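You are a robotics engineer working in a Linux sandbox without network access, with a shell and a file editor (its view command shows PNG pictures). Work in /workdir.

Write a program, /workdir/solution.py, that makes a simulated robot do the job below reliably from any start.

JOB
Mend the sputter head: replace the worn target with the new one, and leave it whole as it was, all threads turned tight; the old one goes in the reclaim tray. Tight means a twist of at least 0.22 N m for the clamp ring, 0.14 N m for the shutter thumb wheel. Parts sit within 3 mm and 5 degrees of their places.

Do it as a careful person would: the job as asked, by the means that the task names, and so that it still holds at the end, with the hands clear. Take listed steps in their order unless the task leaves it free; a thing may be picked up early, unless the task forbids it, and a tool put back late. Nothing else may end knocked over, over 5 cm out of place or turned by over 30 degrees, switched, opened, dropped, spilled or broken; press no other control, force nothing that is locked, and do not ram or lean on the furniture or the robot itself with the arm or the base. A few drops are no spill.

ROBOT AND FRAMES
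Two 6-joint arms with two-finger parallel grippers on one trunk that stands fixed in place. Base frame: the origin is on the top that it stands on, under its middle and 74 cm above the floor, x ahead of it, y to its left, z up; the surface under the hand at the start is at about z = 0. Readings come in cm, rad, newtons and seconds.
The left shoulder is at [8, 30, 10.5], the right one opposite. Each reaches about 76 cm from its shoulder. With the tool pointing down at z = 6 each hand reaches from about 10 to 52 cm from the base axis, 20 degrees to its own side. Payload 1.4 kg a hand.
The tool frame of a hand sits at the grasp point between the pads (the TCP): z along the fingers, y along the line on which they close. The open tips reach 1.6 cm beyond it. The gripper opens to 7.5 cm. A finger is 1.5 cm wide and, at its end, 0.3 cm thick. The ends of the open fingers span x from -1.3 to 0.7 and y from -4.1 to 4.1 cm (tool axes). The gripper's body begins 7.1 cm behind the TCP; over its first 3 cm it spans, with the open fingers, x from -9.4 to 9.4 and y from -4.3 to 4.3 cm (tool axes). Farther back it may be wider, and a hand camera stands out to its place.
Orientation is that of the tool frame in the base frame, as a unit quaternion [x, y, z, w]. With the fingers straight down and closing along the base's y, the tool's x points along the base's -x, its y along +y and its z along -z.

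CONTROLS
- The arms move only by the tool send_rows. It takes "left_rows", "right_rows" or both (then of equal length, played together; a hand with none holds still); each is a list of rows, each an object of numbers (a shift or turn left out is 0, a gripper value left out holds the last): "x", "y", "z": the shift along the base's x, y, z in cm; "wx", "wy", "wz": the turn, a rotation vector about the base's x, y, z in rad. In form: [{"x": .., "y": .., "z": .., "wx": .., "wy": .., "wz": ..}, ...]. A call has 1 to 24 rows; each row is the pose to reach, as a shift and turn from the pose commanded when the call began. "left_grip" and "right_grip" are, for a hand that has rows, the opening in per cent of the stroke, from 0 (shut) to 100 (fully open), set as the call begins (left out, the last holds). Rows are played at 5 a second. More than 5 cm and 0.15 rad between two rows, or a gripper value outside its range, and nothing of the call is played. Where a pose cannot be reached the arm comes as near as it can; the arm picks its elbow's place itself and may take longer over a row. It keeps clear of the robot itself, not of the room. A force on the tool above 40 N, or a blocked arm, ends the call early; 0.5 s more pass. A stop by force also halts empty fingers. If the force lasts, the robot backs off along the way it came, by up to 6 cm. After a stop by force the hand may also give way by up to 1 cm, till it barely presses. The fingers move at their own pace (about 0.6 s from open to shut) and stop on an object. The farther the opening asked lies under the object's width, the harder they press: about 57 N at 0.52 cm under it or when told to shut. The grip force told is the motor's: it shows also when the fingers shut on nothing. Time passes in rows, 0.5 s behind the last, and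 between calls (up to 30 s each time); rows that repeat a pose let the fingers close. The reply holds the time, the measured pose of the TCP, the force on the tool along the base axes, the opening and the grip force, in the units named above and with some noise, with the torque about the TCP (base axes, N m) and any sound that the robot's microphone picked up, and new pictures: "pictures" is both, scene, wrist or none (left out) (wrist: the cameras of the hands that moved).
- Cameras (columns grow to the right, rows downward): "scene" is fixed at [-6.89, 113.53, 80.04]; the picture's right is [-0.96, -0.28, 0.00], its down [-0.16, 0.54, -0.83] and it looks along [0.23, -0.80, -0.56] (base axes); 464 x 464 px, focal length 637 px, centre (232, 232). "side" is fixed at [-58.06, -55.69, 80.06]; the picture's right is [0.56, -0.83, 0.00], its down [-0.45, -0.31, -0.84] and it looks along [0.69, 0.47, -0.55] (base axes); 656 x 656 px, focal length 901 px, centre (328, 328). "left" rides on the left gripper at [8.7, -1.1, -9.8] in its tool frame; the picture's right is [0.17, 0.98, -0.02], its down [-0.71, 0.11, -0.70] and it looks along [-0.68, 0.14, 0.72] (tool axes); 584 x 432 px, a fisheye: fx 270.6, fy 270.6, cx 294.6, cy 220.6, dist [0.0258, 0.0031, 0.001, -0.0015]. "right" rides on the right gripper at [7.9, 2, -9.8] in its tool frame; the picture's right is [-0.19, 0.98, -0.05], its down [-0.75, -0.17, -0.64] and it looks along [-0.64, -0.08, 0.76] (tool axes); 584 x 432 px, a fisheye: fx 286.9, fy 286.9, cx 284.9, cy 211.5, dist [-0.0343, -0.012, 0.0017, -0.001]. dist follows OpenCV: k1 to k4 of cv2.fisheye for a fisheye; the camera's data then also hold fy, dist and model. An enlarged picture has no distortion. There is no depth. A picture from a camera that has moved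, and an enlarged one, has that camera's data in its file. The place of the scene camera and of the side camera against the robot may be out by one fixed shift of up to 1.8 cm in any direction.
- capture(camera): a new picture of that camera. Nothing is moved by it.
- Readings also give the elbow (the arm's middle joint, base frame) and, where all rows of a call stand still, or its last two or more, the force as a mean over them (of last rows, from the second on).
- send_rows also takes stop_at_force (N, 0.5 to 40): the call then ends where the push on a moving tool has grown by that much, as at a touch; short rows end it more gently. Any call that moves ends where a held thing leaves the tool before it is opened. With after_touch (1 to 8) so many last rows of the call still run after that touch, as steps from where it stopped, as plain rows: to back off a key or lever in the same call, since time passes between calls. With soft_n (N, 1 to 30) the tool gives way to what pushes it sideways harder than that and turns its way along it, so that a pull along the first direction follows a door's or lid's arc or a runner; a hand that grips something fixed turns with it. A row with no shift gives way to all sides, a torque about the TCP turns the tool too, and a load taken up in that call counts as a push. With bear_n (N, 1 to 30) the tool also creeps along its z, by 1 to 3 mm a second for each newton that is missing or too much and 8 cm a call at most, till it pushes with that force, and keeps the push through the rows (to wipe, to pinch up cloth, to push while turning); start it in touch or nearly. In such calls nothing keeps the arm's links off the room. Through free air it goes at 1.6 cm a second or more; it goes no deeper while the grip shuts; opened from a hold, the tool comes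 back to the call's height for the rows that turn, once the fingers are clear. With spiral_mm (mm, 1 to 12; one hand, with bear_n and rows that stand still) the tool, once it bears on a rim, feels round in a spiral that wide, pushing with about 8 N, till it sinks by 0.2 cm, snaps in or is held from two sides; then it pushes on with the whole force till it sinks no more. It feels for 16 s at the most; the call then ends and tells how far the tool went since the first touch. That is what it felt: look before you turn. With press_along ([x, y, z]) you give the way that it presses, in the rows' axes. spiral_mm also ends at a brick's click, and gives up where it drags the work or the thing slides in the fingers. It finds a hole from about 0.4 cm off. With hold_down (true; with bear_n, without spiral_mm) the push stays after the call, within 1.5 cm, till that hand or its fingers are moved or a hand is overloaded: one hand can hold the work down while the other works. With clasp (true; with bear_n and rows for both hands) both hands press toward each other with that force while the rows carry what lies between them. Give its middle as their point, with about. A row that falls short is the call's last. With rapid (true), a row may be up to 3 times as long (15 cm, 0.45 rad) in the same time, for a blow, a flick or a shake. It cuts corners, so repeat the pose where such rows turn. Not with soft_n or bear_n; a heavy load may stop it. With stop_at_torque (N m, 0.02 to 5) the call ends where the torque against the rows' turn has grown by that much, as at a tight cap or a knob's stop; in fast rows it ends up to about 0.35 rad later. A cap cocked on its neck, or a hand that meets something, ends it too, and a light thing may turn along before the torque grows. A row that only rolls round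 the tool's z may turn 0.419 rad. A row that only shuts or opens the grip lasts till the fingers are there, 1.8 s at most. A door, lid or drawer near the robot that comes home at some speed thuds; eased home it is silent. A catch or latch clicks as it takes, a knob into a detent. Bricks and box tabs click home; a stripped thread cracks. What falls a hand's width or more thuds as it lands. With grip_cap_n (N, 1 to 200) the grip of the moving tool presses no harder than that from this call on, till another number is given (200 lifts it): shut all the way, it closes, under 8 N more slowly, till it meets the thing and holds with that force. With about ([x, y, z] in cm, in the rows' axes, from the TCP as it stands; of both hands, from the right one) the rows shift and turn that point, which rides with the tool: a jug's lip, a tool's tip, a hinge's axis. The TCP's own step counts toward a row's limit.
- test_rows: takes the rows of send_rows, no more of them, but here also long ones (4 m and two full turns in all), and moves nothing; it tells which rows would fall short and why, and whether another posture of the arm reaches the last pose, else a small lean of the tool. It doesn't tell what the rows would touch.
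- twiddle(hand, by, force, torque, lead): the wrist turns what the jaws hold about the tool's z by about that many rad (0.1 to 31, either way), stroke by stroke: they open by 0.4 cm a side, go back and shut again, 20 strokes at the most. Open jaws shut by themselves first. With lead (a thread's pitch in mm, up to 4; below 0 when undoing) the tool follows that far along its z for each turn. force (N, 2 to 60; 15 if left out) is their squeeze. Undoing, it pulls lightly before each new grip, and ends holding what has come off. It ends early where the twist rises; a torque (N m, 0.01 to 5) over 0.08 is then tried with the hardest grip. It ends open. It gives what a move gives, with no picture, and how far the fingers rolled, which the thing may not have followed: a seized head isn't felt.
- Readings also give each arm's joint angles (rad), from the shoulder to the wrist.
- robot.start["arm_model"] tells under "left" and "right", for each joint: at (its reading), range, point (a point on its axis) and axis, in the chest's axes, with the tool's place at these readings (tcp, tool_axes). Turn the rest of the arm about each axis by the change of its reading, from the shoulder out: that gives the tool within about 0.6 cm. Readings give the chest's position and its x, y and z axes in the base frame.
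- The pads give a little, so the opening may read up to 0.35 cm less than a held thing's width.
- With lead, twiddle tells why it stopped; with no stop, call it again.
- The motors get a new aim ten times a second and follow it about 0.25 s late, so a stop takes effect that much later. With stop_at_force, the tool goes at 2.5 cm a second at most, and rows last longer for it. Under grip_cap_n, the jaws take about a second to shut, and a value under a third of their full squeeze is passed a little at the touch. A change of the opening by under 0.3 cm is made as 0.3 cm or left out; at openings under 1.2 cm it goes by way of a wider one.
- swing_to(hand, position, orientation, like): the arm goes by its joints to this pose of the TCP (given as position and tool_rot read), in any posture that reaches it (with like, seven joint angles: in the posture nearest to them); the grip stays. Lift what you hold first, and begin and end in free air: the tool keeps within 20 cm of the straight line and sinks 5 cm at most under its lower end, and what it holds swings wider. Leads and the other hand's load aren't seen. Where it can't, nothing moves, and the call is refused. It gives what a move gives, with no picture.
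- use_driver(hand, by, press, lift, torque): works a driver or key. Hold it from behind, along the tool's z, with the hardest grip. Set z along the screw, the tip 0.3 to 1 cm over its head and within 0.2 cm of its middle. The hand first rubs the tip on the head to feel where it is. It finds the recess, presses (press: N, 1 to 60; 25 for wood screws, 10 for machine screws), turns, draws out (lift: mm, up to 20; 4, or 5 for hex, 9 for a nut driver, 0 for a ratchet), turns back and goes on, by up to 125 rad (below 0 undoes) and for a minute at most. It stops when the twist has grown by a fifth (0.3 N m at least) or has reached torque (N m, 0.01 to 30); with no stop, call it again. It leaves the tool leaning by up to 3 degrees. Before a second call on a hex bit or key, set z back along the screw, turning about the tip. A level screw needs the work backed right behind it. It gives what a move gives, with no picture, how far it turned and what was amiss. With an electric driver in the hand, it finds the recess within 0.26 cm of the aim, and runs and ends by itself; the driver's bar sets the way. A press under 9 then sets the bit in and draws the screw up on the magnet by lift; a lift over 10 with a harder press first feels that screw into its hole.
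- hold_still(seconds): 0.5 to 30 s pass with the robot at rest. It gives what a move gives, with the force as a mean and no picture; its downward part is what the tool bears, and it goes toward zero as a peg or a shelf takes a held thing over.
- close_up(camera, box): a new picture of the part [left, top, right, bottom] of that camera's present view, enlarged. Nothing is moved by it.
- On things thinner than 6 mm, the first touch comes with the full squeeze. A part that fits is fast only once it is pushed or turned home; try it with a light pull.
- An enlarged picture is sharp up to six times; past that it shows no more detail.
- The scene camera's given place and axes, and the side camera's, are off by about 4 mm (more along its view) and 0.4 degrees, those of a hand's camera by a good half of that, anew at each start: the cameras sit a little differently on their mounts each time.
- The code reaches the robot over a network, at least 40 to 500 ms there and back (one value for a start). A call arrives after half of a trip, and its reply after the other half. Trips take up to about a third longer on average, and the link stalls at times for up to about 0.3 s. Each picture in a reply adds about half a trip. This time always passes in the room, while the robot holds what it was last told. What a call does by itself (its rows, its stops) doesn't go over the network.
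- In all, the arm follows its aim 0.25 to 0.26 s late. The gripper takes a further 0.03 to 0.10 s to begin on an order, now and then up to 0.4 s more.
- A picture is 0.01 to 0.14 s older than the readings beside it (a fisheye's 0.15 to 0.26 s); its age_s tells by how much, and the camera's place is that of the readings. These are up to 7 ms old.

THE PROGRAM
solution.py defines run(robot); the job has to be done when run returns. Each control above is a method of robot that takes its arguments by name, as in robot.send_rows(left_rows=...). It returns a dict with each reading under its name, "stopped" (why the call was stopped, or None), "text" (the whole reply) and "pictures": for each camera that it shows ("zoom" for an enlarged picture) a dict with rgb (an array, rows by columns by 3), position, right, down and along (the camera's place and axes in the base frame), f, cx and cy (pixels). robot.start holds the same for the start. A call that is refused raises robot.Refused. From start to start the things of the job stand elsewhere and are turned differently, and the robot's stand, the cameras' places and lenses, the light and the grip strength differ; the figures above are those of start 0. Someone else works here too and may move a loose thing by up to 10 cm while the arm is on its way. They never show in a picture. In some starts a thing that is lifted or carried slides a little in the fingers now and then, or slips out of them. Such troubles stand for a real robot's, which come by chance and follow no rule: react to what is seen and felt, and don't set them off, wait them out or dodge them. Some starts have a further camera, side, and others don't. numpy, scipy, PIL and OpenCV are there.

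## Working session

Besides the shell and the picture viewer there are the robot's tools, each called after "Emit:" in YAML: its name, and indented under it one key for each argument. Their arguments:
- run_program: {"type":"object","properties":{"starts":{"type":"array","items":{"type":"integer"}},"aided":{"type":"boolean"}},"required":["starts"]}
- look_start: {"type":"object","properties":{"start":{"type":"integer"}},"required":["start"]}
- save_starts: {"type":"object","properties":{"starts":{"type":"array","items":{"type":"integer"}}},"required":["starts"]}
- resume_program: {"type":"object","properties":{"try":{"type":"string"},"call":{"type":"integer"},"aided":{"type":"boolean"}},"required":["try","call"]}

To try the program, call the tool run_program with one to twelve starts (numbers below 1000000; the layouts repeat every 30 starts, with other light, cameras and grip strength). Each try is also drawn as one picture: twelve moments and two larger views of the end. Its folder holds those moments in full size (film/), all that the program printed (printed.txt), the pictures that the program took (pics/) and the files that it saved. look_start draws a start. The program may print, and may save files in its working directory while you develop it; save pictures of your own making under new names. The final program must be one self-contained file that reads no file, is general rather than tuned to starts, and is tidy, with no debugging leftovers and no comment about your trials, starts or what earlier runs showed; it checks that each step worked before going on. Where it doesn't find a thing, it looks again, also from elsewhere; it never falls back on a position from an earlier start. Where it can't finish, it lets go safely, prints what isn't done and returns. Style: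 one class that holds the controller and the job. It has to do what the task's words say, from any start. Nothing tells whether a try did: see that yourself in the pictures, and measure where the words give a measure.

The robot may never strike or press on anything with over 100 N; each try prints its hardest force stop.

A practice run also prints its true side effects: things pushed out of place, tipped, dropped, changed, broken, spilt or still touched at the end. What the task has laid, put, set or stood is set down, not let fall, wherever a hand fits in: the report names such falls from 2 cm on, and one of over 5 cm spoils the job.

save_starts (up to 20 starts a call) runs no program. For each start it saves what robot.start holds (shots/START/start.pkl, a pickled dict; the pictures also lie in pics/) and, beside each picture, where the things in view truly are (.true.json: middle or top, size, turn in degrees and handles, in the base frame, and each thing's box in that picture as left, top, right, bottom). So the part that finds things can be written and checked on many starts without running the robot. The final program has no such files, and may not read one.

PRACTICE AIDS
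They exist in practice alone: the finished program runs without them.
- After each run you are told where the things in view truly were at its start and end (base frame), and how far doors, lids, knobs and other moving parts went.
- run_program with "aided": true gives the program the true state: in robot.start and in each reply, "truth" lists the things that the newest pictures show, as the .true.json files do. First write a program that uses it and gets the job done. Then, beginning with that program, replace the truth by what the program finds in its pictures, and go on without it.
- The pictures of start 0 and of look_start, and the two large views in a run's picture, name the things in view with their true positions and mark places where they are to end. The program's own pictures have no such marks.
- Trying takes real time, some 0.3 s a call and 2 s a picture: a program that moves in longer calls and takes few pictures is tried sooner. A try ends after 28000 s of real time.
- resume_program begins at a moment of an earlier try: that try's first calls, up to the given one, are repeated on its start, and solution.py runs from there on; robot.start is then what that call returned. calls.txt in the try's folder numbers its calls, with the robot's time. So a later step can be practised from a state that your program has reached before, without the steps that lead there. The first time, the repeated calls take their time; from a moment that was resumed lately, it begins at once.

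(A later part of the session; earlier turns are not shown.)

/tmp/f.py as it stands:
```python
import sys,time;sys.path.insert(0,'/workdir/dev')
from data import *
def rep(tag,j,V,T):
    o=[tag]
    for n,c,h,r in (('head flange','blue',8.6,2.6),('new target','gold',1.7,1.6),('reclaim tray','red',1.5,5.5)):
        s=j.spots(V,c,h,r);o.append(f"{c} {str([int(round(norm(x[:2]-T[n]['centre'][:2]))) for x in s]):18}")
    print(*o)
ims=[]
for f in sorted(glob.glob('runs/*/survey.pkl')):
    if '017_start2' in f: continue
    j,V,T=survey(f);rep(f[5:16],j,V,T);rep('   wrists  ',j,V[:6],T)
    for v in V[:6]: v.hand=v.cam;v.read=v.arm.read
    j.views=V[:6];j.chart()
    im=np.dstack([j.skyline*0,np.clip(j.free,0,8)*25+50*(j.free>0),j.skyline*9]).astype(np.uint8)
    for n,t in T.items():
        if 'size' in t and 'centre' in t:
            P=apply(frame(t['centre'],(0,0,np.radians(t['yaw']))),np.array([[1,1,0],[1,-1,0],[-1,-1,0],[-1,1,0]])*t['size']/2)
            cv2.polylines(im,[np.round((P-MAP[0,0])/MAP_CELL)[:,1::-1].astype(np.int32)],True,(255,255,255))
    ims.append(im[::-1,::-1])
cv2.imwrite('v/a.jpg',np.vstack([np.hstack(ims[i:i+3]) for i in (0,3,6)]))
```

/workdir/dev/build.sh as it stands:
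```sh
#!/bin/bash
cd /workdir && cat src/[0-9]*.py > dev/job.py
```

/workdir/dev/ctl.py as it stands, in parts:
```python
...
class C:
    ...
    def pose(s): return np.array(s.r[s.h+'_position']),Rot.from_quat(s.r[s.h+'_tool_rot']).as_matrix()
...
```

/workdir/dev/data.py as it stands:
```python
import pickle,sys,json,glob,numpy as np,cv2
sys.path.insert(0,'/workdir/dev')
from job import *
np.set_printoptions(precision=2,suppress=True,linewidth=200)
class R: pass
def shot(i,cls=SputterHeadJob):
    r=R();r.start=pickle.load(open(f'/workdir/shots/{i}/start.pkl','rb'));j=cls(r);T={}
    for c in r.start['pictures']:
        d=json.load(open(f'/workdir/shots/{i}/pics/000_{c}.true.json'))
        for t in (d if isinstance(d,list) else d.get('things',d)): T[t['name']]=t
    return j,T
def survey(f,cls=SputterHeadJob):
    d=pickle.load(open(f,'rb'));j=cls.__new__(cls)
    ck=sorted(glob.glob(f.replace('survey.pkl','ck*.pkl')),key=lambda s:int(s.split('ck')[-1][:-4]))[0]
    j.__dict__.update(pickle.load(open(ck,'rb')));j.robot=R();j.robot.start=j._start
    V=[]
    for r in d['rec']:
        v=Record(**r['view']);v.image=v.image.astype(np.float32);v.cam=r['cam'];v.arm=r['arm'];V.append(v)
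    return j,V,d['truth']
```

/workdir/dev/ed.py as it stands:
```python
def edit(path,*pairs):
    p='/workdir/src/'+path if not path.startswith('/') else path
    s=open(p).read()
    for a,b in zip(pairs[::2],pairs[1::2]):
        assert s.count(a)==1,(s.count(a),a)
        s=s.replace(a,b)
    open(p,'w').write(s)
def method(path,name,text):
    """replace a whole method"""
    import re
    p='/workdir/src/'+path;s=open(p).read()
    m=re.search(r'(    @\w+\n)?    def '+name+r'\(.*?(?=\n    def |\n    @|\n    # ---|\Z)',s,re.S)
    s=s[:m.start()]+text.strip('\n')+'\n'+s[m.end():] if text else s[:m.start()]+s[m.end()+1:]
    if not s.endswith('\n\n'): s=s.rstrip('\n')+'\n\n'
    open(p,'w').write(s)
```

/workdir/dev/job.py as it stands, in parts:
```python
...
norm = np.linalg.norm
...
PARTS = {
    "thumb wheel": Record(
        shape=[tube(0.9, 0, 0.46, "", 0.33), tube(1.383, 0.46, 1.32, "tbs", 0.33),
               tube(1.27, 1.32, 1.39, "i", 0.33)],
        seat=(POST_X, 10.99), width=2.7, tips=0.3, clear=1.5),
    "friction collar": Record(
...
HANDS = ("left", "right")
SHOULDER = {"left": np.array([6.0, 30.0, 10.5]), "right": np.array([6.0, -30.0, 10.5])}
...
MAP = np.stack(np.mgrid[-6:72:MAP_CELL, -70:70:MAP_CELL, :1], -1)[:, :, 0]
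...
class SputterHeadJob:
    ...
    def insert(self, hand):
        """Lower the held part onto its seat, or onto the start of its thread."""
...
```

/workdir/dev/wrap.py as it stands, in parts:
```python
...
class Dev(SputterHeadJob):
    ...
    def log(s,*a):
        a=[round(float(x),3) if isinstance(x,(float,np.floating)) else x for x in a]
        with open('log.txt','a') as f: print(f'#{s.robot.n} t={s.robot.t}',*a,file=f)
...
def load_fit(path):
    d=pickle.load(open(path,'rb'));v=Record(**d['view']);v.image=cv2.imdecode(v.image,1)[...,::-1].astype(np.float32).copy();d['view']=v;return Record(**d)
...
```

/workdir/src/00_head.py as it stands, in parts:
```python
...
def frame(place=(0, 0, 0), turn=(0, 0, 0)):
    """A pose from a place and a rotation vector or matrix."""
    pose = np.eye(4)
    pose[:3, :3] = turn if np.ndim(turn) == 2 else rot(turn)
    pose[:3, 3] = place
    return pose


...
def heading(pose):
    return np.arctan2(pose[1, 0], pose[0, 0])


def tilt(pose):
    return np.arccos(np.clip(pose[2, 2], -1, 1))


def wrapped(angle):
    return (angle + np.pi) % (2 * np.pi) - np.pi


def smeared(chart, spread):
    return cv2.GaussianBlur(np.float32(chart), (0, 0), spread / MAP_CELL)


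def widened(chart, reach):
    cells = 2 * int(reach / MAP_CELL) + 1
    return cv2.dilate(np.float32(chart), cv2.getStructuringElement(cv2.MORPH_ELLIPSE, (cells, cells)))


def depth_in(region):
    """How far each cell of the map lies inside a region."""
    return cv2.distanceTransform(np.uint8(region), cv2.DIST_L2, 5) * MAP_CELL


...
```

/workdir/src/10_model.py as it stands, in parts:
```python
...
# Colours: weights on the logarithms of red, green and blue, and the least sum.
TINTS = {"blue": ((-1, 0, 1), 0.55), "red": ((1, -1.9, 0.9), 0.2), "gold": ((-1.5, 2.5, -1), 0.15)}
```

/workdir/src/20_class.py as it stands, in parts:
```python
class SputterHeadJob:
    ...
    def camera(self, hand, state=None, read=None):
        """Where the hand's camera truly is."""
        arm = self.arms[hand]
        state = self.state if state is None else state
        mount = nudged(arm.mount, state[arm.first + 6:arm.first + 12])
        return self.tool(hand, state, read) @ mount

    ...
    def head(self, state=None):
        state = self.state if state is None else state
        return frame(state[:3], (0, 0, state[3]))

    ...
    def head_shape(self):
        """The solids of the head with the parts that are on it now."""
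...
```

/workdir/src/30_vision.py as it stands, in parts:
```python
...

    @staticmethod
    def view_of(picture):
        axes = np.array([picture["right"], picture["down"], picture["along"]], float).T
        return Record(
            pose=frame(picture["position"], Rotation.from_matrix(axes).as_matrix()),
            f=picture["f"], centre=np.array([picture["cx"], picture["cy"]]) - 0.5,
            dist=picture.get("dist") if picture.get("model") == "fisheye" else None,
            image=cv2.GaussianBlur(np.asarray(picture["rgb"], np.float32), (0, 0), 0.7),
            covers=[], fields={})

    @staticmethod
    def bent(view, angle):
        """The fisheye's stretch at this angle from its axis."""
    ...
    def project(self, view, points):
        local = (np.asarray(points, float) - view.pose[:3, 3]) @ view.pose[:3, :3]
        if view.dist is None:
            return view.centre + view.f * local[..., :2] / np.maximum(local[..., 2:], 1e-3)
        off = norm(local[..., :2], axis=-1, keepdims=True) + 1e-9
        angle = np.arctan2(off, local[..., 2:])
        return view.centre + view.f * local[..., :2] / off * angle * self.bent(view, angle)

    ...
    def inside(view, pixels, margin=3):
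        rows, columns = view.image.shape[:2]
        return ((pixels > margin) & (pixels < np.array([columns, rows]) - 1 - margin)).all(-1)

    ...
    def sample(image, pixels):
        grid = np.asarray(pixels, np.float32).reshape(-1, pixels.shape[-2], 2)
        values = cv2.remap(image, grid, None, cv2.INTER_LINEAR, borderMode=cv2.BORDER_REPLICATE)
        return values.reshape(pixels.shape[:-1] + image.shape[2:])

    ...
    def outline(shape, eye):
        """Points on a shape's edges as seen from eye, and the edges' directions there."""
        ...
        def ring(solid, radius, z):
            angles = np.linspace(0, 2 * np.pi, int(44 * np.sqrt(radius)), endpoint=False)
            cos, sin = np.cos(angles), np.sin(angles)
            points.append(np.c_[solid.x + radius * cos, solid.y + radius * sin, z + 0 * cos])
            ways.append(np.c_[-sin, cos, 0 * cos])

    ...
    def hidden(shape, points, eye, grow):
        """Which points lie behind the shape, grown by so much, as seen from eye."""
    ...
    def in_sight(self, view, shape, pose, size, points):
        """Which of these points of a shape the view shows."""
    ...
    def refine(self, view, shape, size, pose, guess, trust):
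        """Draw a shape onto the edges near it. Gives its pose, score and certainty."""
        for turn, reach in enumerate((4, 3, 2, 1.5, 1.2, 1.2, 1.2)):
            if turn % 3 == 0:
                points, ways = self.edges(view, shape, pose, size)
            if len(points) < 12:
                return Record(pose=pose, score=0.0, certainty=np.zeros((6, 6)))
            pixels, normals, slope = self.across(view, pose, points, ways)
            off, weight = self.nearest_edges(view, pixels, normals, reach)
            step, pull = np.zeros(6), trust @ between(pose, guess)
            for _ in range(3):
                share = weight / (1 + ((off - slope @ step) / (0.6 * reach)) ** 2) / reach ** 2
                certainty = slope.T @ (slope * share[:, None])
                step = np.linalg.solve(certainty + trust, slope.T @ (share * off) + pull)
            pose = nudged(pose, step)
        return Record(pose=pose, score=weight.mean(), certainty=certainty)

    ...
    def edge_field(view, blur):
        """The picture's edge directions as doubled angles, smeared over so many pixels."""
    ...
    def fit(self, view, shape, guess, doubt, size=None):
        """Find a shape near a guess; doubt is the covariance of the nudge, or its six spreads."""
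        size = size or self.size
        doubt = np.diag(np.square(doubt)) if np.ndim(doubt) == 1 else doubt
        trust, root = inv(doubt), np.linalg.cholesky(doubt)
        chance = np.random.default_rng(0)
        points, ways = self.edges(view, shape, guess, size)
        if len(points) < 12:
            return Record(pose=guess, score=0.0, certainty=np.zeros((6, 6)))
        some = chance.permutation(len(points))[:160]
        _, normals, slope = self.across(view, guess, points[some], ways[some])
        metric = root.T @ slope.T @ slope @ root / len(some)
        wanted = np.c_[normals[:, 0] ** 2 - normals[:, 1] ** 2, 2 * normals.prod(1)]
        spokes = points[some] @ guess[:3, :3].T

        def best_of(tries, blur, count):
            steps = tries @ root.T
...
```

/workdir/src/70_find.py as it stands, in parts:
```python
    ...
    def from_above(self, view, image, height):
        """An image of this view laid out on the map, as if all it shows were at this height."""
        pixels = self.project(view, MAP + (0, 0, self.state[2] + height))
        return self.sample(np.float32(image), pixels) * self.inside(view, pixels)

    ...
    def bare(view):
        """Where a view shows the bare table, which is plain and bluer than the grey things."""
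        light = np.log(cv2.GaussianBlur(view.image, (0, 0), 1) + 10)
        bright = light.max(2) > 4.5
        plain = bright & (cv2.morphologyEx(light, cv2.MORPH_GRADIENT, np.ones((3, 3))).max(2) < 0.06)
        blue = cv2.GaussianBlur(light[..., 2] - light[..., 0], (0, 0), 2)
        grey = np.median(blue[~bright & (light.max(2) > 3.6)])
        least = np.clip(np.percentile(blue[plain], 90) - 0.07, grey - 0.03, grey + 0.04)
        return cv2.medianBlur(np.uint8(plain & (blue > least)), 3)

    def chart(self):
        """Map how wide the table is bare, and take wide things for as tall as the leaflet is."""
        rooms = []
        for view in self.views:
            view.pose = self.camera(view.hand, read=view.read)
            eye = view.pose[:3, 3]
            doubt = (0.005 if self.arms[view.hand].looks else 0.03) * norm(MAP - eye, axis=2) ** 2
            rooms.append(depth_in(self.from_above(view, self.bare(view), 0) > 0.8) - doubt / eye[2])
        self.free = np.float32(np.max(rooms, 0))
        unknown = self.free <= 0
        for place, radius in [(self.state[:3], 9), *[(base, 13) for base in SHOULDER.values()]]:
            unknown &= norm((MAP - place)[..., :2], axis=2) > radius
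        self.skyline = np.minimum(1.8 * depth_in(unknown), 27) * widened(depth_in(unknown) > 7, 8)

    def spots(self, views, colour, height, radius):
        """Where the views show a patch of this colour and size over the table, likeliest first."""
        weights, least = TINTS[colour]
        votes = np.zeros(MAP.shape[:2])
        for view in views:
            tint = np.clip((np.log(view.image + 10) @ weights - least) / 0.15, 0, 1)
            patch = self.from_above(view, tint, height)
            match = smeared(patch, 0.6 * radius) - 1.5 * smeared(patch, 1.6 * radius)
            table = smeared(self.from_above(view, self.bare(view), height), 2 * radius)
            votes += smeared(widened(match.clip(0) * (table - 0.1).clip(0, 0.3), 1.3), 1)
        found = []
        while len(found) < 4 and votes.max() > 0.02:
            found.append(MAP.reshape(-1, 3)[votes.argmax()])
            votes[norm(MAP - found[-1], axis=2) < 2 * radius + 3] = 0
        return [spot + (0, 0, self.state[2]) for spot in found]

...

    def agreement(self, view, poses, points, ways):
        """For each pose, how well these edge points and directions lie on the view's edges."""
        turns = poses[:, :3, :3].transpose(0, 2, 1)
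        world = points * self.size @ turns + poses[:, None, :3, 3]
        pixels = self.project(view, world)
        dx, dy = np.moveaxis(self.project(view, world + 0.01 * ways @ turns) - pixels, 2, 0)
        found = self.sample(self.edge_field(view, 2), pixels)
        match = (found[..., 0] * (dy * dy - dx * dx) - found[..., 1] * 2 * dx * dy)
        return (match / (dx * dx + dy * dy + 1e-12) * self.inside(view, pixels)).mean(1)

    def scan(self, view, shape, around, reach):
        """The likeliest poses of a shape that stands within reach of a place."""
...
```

View /workdir/v/a.jpg

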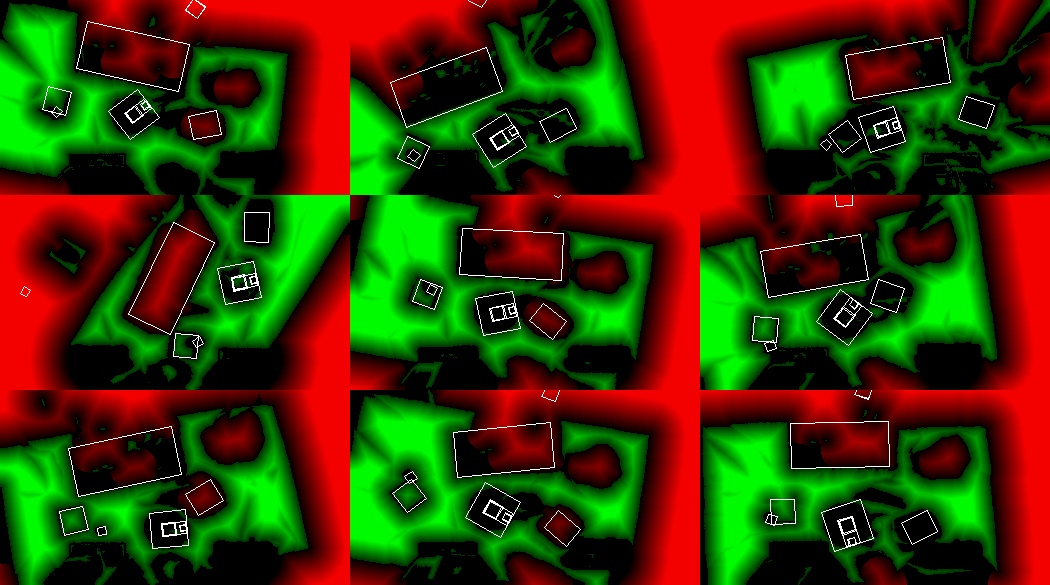

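```bash
cd /workdir && python3 - <<'E'
import sys;sys.path.insert(0,'/workdir/dev')
from ed import *
edit('10_model.py','"gold": ((-1.5, 2.5, -1), 0.15)','"gold": ((0, 1, -1), 0.22)')
edit('70_find.py','- 1.5 * smeared(patch, 1.6 * radius)','- 3.5 * smeared(patch, 3 * radius)',
'''            rooms.append(depth_in(self.from_above(view, self.bare(view), 0) > 0.8) - doubt / eye[2])
''','''            room = depth_in(self.from_above(view, self.bare(view), 0) > 0.8) - doubt / eye[2]
            rooms.append(room * widened(room > 2.4, 4))
''','plain & (blue > least)','plain & (blue > least) & (blue < least + 0.3)','votes.max() > 0.02','votes.max() > 0.005')
E
dev/build.sh; sed -i "s/j,V,T=survey(f);rep(f\[5:16\],j,V,T)/j,V,T=survey(f);rep(f[5:16],j,V+[j.view_of(p) for p in j._start['pictures'].values()],T)/" /tmp/f.py; rm v/a.jpg; time python3 /tmp/f.py; cat > /tmp/h.py <<'E'
import sys,time;sys.path.insert(0,'/workdir/dev')
from data import *
for i in range(30):
    j,T=shot(i);V=[j.view_of(p) for p in j.robot.start['pictures'].values()];o=[i]
    for n,c,h,r in (('head flange','blue',8.6,2.6),('new target','gold',1.7,1.6),('reclaim tray','red',1.5,5.5)):
        s=j.spots(V,c,h,r);o.append(f"{c} {str([int(round(norm(x[:2]-T[n]['centre'][:2]))) for x in s]):18}")
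    print(*o)
E
python3 /tmp/h.py
```

```text
017_start0/ blue [1, 9, 20]         gold [2, 56, 40, 65]    red [2, 25]           
   wrists   blue [2, 10]            gold [2, 56, 78]        red [1, 25]           
019_start1/ blue [2, 10, 18, 29]    gold [1, 62, 56, 57]    red [2, 39, 12]       
   wrists   blue [1, 28, 19, 9]     gold [2, 62, 57, 54]    red [4, 11, 39]       
019_start10 blue [1, 24, 9]         gold [1, 44, 42, 76]    red [2]               
   wrists   blue [24, 2]            gold [44, 2, 42, 43]    red [3]               
019_start14 blue [1, 8, 16, 14]     gold [1, 59, 44, 45]    red [1]               
   wrists   blue [1, 14]            gold [3, 59, 45, 44]    red [3]               
019_start2/ blue [1, 7, 25, 18]     gold [0, 43, 53, 87]    red [1, 34, 15]       
   wrists   blue [5, 25]            gold [2, 61, 73, 59]    red [3, 34, 17]       
019_start21 blue [0, 23, 8, 12]     gold [1, 51, 51, 57]    red [3, 34, 12]       
   wrists   blue [23, 3, 12, 7]     gold [1, 52, 85, 58]    red [3, 35, 12]       
019_start26 blue [5, 3, 31, 21]     gold [1, 57, 44, 38]    red [1, 33]           
   wrists   blue [2, 31, 7, 21]     gold [1, 43, 37, 37]    red [2, 32, 12]       
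019_start29 blue [1, 9, 27, 16]     gold [1, 78, 42, 60]    red [1, 32]           
   wrists   blue [5, 3, 27, 16]     gold [1, 79]            red [0, 33]           
019_start3/ blue [2, 7, 24, 25]     gold [1, 72, 64, 60]    red [2, 34, 12]       
   wrists   blue [7, 18, 24, 25]    gold [1, 65, 61, 76]    red [2, 34]           
0 blue [1, 21]            gold [2, 65, 56, 40]    red [3, 26]           
1 blue [2, 17, 10, 29]    gold [2, 63, 56, 67]    red [2, 39]           
2 blue [1, 8, 18]         gold [0, 43, 87, 50]    red [0, 33]           
3 blue [1, 24, 26, 7]     gold [1, 74, 68, 54]    red [3]               
4 blue [1, 20, 15]        gold [3, 59, 50, 54]    red [1, 24, 15]       
5 blue [1, 17, 11]        gold [0, 69, 43, 52]    red [1]               
6 blue [18, 34, 7]        gold [0, 61, 81, 52]    red [1, 28]           
7 blue [1, 20, 19, 8]     gold [1, 60, 62, 54]    red [1]               
8 blue [1, 8]             gold [0, 63, 56, 54]    red [2]               
9 blue [1, 18]            gold [0, 61, 69, 66]    red [2, 24]           
10 blue [1, 24]            gold [0, 42, 75, 46]    red [1]               
11 blue [1, 14, 9]         gold [0, 50, 60, 59]    red [3, 26]           
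12 blue [1, 30, 17, 8]     gold [1, 64, 39, 56]    red [1, 27]           
13 blue [0, 21, 8, 31]     gold [1, 28, 32, 36]    red [1]               
14 blue [1, 8, 17]         gold [2, 60, 44, 44]    red [1]               
15 blue [1, 27, 9]         gold [2, 36, 57, 44]    red [0]               
16 blue [1]                gold [1, 49, 46, 57]    red [3, 11]           
17 blue [1, 27, 27]        gold [1, 62, 43, 33]    red [2]               
18 blue [1, 9]             gold [1, 60, 53, 51]    red [0]               
19 blue [1, 17, 24, 9]     gold [0, 61, 52, 48]    red [1, 28]           
20 blue [0, 17]            gold [1, 45, 45, 49]    red [0, 27]           
21 blue [0, 23]            gold [1, 51, 51, 75]    red [2, 32]           
22 blue [1]                gold [0, 50, 58, 91]    red [2]               
23 blue [2, 33, 10]        gold [1, 32, 34, 37]    red [1]               
24 blue [2, 20, 16]        gold [1, 51, 50, 56]    red [2]               
25 blue [1, 9, 16, 19]     gold [1, 57, 58, 47]    red [0, 35]           
26 blue [6, 21, 31]        gold [1, 57, 45, 39]    red [1, 32]           
27 blue [1, 22, 18]        gold [2, 44, 43, 72]    red [3]               
28 blue [1, 15]            gold [1, 70, 62, 55]    red [0]               
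29 blue [0, 9, 16, 24]     gold [1, 60, 76, 42]    red [1]               
real	0m29.238s
user	0m27.786s
sys	0m0.219s
```

View /workdir/v/a.jpg

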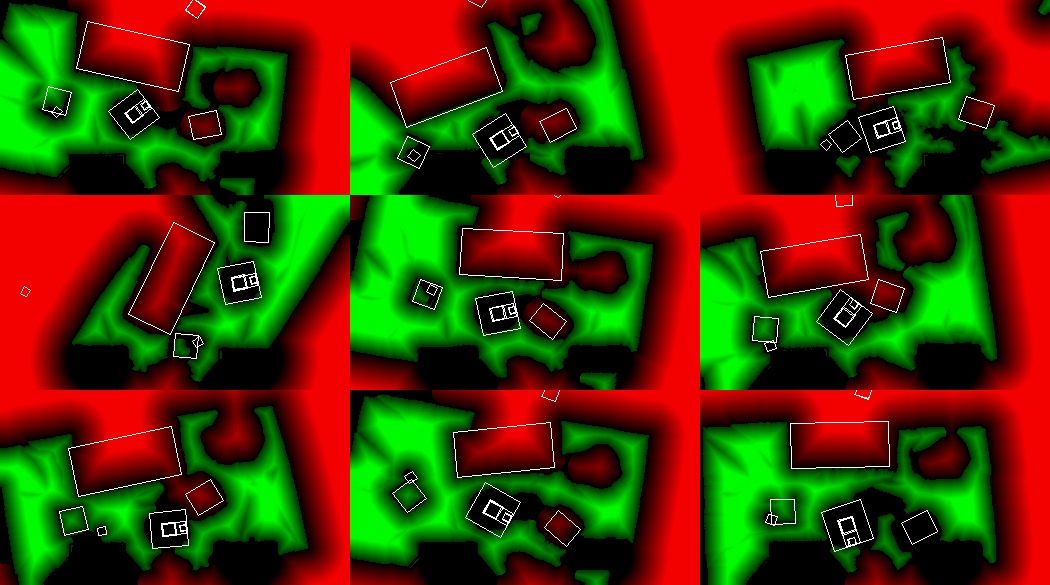

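```bash
cd /workdir && cat > /tmp/h.py <<'E'
import sys,time;sys.path.insert(0,'/workdir/dev')
from data import *
j,V,T=survey('runs/019_start10/survey.pkl');v=V[3]
L=np.log(cv2.GaussianBlur(v.image,(0,0),1)+10);b=cv2.GaussianBlur(L[...,2]-L[...,0],(0,0),2);print(np.median(b[(L.max(2)<4.5)&(L.max(2)>3.6)]),b[20:200:30,100:500:50],v.image[100,100:500:50])
top=np.hstack([v.image[...,::-1],np.dstack([j.bare(v)*255]*3)])
t=[]
for i in range(30):
    j,T=shot(i)
    for h in HANDS:
        v=j.view_of(j.robot.start['pictures'][h]);m=j.bare(v)[...,None]
        t.append(cv2.resize(v.image[...,::-1]*(1-m*np.array([.6,0,.6])),(146,108),interpolation=cv2.INTER_AREA)[:70])
t+=[t[0]*0]*4
cv2.imwrite('v/a.jpg',np.vstack([top[:300]]+[np.hstack(t[i:i+8]) for i in range(0,64,8)]))
E
rm v/a.jpg; python3 /tmp/h.py
```

```text
0.054757982 [[ 0.07  0.06  0.15 -0.72 -0.69  0.13  0.07  0.14]
 [-0.88  0.08  0.1  -0.81 -0.18  0.11  0.07  0.15]
 [-1.04  0.24  0.09  0.14  0.1   0.06  0.07  0.13]
 [-0.53 -1.06  0.13  0.11  0.07  0.05  0.06  0.12]
 [ 0.02 -0.08  0.17  0.02  0.1   0.11  0.1   0.12]
 [-0.02  0.07  0.01  0.01  0.21  0.13  0.13  0.22]] [[214. 144.  87.]
 [216. 140.  82.]
 [229. 255. 254.]
 [228. 254. 255.]
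 [233. 254. 254.]
 [241. 255. 255.]
 [243. 255. 255.]
 [227. 254. 254.]][ WARN:0@2.846] global loadsave.cpp:1063 imwrite_ Unsupported depth image for selected encoder is fallbacked to CV_8U.
```

View /workdir/v/a.jpg

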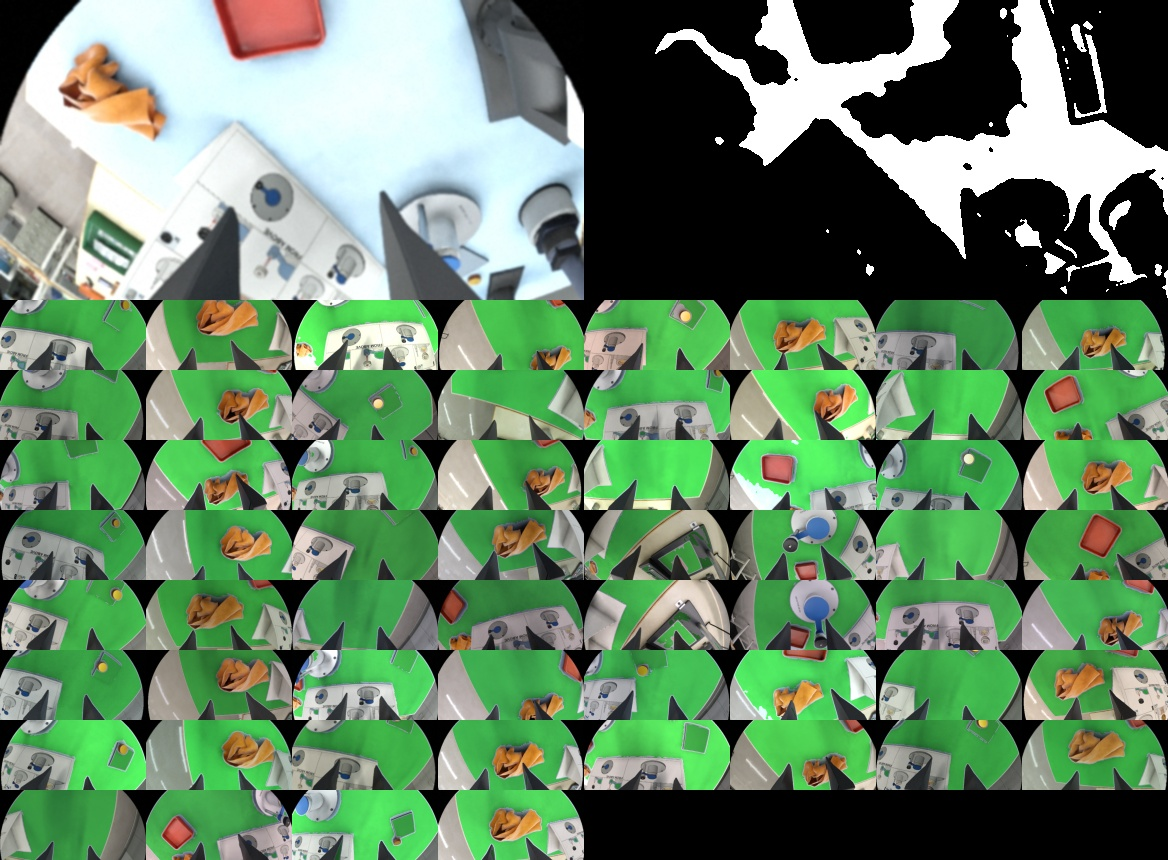

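```bash
cd /workdir && python3 - <<'E'
import sys;sys.path.insert(0,'/workdir/dev')
from ed import *
method('70_find.py','bare','''    @staticmethod
    def bare(view):
        """Where a view shows the bare table, which is plain and bluer than the grey things."""
        light = np.log(cv2.GaussianBlur(view.image, (0, 0), 1) + 10)
        bright = light.max(2) > 4.5
        plain = cv2.morphologyEx(light, cv2.MORPH_GRADIENT, np.ones((3, 3))).max(2) < 0.06
        blue = cv2.GaussianBlur(light[..., 2] - light[..., 0], (0, 0), 2)
        grey = np.median(blue[~bright & (light.max(2) > 3.6)])
        least = np.clip(np.percentile(blue[bright & plain], 90) - 0.07, grey - 0.03, grey + 0.04)
        bluish = (blue > np.where(view.image[..., 2] > 250, 0.01, least)) & (blue < least + 0.3)
        return cv2.medianBlur(np.uint8(bright & plain & bluish), 3)
''')
method('70_find.py','chart','''    def chart(self):
        """Map how wide the table is bare, and take wide things to rise as steeply as the leaflet."""
        unknown, rooms = np.ones(MAP.shape[:2], bool), []
        for view in self.views:
            view.pose = self.camera(view.hand, read=view.read)
            eye = view.pose[:3, 3]
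            error = (0.005 if self.arms[view.hand].looks else 0.03) * norm(MAP - eye, axis=2) ** 2
            bare = self.from_above(view, self.bare(view), 0) > 0.8
            room = depth_in(bare) - error / eye[2]
            bare &= widened(room > 2.4, 6) > 0
            unknown &= ~bare
            rooms.append(room * bare)
        for place, radius in [(self.state, 9), *[(base, 13) for base in SHOULDER.values()]]:
            unknown &= norm(MAP[..., :2] - place[:2], axis=2) > radius
        self.free = np.float32(np.max(rooms, 0))
        self.skyline = np.minimum(1.8 * depth_in(unknown), 27) * widened(depth_in(unknown) > 8, 9)
''')
method('70_find.py','agreement','')
method('70_find.py','scan','''    def scan(self, view, shape, around, slant):
        """The best fit of a shape that stands somewhere near a place, slanting about so much."""
        main = max((solid for solid in shape if solid.kind == "tube"), key=lambda ring: ring.radius)
        rings = [solid for solid in shape if (solid.x, solid.y) == (main.x, 0)]
        middle, above = np.array([main.x, 0, 0]), np.array([main.x, 0, 1e3])
        points, ways = self.outline(rings, above)
        some = np.flatnonzero(~self.hidden(shape, points, above, -0.012))
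        some = some[::len(some) // 90 + 1]
        places = around + np.mgrid[-14:14:0.25, -14:14:0.25, :1].reshape(3, -1).T
        world = places[:, None] + (points[some] - middle) * self.size
        pixels = self.project(view, world)
        dx, dy = np.moveaxis(self.project(view, world + 0.01 * ways[some]) - pixels, 2, 0)
        wanted = np.dstack([dy * dy - dx * dx, -2 * dx * dy]) / (dx * dx + dy * dy + 1e-12)[..., None]
        merit = (self.sample(self.edge_field(view, 2), pixels) * wanted).sum(2)
        merit = (merit * self.inside(view, pixels)).mean(1)
        merit *= self.in_sight(view, [], np.eye(4), 1, places + (0, 0, main.high))
        fits = []
        while len(fits) < (10 if rings == shape else 36):
            place = places[merit.argmax()]
            merit[norm(places - place, axis=1) < 1.5] = -1
            for yaw in [0] if rings == shape else np.linspace(0, 2 * np.pi, 12, endpoint=False):
                guess = frame(place, (0, 0, yaw)) @ frame(-middle * self.size)
                spread = np.diag([0.4, 0.4, 0, slant, slant, 0.17])
                spread[:3, 2] = 0.035 * (view.pose[:3, 3] - place)
                spread[:3, 5] = np.cross((0, 0, 0.17), guess[:3, 3] - place)
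                fits.append(self.fit(view, shape, guess, spread @ spread.T))
        return max(fits, key=lambda fit: fit.score * fit.count / (fit.count + 20))
''')
edit('30_vision.py','return Record(pose=pose, score=0.0, certainty','return Record(pose=pose, score=0.0, count=0, certainty','score=weight.mean(), certainty','score=weight.mean(), count=len(points), certainty','return Record(pose=guess, score=0.0, certainty','return Record(pose=guess, score=0.0, count=0, certainty','Gives its pose, score and certainty."""','Gives its pose and how good that is."""')
E
dev/build.sh; cat > /tmp/h.py <<'E'
import sys,time;sys.path.insert(0,'/workdir/dev')
from data import *
from wrap import load_fit
for f in sorted(glob.glob('runs/019*/survey.pkl')):
    j,V,T=survey(f);H=j.head();k=j.size;F=T['head flange']
    for v in V[:6]:
        v.pose0=v.pose
        if not j.inside(v,j.project(v,H[:3,3]),20) or norm(v.pose[:2,3]-H[:2,3])>38: continue
        j.state[4]=1;t=time.time();r=j.scan(v,j.head_shape(),np.r_[H[:2,3]+3,0],0.04);j.state[4]=k
        print(f[9:16],'head',round(r.score,2),r.count,r.pose[:3,3]-H[:3,3],round(np.degrees(wrapped(heading(r.pose)-heading(H)))),round(time.time()-t,1),'s')
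    N=T['new target'];p=np.r_[N['centre'][:2],N['foot_top_z'][0]]
    for v in V[:6]:
        v.pose=j.camera(v.cam,read=v.arm.read)
        if not j.inside(v,j.project(v,p),20) or norm(v.pose[:2,3]-p[:2])>30: continue
        t=time.time();r=j.scan(v,PARTS['new target'].shape,np.r_[p[:2]+3,j.state[2]+.4],0.12)
        print(f[9:16],'  new',round(r.score,2),r.count,r.pose[:3,3]-p,round(np.degrees(tilt(r.pose))),N['tilt'],round(time.time()-t,1),'s')
E
python3 /tmp/h.py
```

```text
start1/ head 0.72 625 [-2.44  1.06  1.36] 1 16.1 s
start1/   new 0.8 95 [ 0.74  0.61 -0.16] 2 0 0.8 s
start10 head 0.54 368 [-0.53  1.89  0.06] -3 15.7 s
start10   new 0.81 95 [ 0.2  -0.78 -0.12] 1 0 0.8 s
start14 head 0.64 734 [ 1.23  1.84 -0.08] 3 16.2 s
start14 head 0.69 574 [ 0.51  1.54 -0.29] 3 16.2 s
start14 head 0.65 714 [0.98 1.28 0.11] 3 16.2 s
start14   new 0.71 95 [ 0.17  1.02 -0.5 ] 1 0 0.8 s
start2/ head 0.27 616 [-5.34 -3.72  0.43] -27 16.1 s
start2/   new 0.81 94 [0.37 0.93 0.04] 2 0 0.8 s
start2/   new 0.81 94 [ 0.57  1.43 -0.25] 1 0 0.8 s
start2/   new 0.8 94 [0.34 1.3  0.  ] 1 0 0.8 s
start21 head 0.72 594 [-0.62  2.22  1.22] -1 15.8 s
start21   new 0.72 95 [-0.15  0.46  0.22] 9 15 0.8 s
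start26 head 0.67 775 [-1.13 -2.55 -1.95] 2 16.0 s
start26   new 0.76 93 [ 0.19  0.64 -0.22] 2 0 0.8 s
start26   new 0.78 94 [ 0.14  0.92 -0.24] 2 0 0.8 s
start29 head 0.66 523 [-0.62  2.1   1.1 ] 3 15.8 s
start29   new 0.75 95 [0.5  0.9  0.18] 19 21 0.9 s
start29   new 0.77 96 [0.27 0.61 0.04] 21 21 0.9 s
start3/ head 0.65 781 [-2.13  2.79  1.85] -2 16.0 s
start3/   new 0.79 95 [ 0.58  0.66 -0.48] 1 0 0.8 s
start3/   new 0.79 93 [ 0.63  0.22 -0.36] 2 0 0.8 s
```

```bash
cd /workdir && cat > /tmp/h.py <<'E'
import sys,time,collections,random;sys.path.insert(0,'/workdir/dev')
from data import *
from wrap import load_fit
order=['target','clamp ring','shield','shutter','friction collar','thumb wheel']
S=collections.defaultdict(list);j,_=shot(0)
fs=glob.glob('runs/019*/fits/*head.pkl');random.seed(0);random.shuffle(fs);cnt=collections.Counter()
for f in fs:
    d=load_fit(f);n=len(d.mounted)
    if cnt[n]>=14: continue
    cnt[n]+=1
    j.state[4]=d.size
    for k,tag in ((n-1,'present'),(n,'absent')):
        if not 0<=k<6: continue
        name=order[k] if k else (d.mounted[0] if d.mounted else random.choice(['worn target','new target']))
        x,z=PARTS[name].seat;g=d.pose@frame((x*d.size,0,z*d.size))
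        r=j.fit(d.view,PARTS[name].shape,g,[0.1,0.1,0.3,0.05,0.05,0.05]);S[name,tag].append((round(r.score,2),r.count))
for k in sorted(S): print(k,' '.join(f'{a:.2f}/{b}' for a,b in sorted(S[k])))
E
python3 /tmp/h.py; cat runs/019*/log.txt | awk '$3=="fit"{print $4,$5}' | sort -k1,1 -k2,2n | awk '{a[$1]=a[$1]" "$2;n[$1]++} END{for(k in a){split(a[k],b," ");print k,n[k],b[1],b[2],b[3],b[4],b[5],b[int(n[k]/2)]}}'
```

```text
('clamp ring', 'absent') 0.21/52 0.24/165 0.24/166 0.25/53 0.25/163 0.26/164 0.26/166 0.27/164 0.32/52 0.35/52 0.35/86 0.61/95 0.61/133 0.68/96
('clamp ring', 'present') 0.58/164 0.63/160 0.66/164 0.67/164 0.68/167 0.69/164 0.69/166 0.69/166 0.70/165 0.71/166 0.72/164 0.72/165 0.72/166 0.74/165
('friction collar', 'absent') 0.00/0 0.00/0 0.23/78 0.24/78 0.24/79 0.25/79 0.28/69 0.28/78 0.29/79 0.29/79 0.29/79 0.32/79 0.71/49 0.72/34
('friction collar', 'present') 0.59/68 0.59/79 0.62/72 0.64/49 0.64/79 0.66/78 0.66/79 0.68/75 0.68/79 0.70/79 0.71/45 0.71/48 0.73/79 0.75/79
('new target', 'absent') 0.46/33 0.55/30 0.58/24 0.61/92 0.64/93 0.70/46
('new target', 'present') 0.00/0 0.00/0 0.00/0 0.00/0 0.52/27 0.59/25 0.60/21 0.64/24
('shield', 'absent') 0.18/237 0.19/247 0.20/255 0.21/264 0.22/233 0.22/253 0.23/240 0.24/234 0.25/223 0.26/223 0.35/231 0.36/255 0.39/255 0.39/256
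('shield', 'present') 0.52/130 0.56/264 0.57/235 0.57/267 0.58/263 0.59/264 0.60/265 0.61/263 0.62/116 0.63/146 0.65/84 0.65/100 0.65/122 0.67/262
('shutter', 'absent') 0.21/213 0.21/214 0.23/211 0.25/211 0.27/198 0.29/211 0.31/68 0.33/207 0.34/211 0.42/120 0.62/76 0.64/45 0.75/88 0.78/32
('shutter', 'present') 0.66/214 0.67/214 0.69/205 0.69/214 0.70/203 0.72/160 0.72/212 0.73/210 0.73/214 0.75/173 0.77/143 0.77/157 0.77/182 0.79/122
('thumb wheel', 'absent') 0.00/0 0.21/92 0.22/94 0.22/103 0.23/18 0.23/91 0.23/109 0.24/48 0.24/96 0.26/94 0.28/110 0.29/97 0.29/109 0.30/96
('thumb wheel', 'present') 0.55/59 0.56/53 0.56/108 0.65/88 0.66/100 0.68/45 0.68/96 0.69/72 0.71/70 0.71/94 0.72/110 0.73/89 0.74/101 0.75/96
('worn target', 'absent') 0.00/0 0.32/148 0.32/175 0.45/48 0.61/36
('worn target', 'present') 0.66/173 0.67/173 0.67/173 0.69/173 0.69/174 0.70/174
target 44 0.174 0.18 0.186 0.189 0.189 0.617
wheel 36 0.485 0.573 0.59 0.591 0.594 0.674
ring 34 0.552 0.556 0.593 0.594 0.61 0.656
shield 32 0.414 0.447 0.45 0.451 0.463 0.503
shutter 32 0.547 0.56 0.575 0.587 0.597 0.649
head 338 0.375 0.377 0.385 0.387 0.413 0.565
collar 32 0.4 0.497 0.498 0.509 0.511 0.619
```

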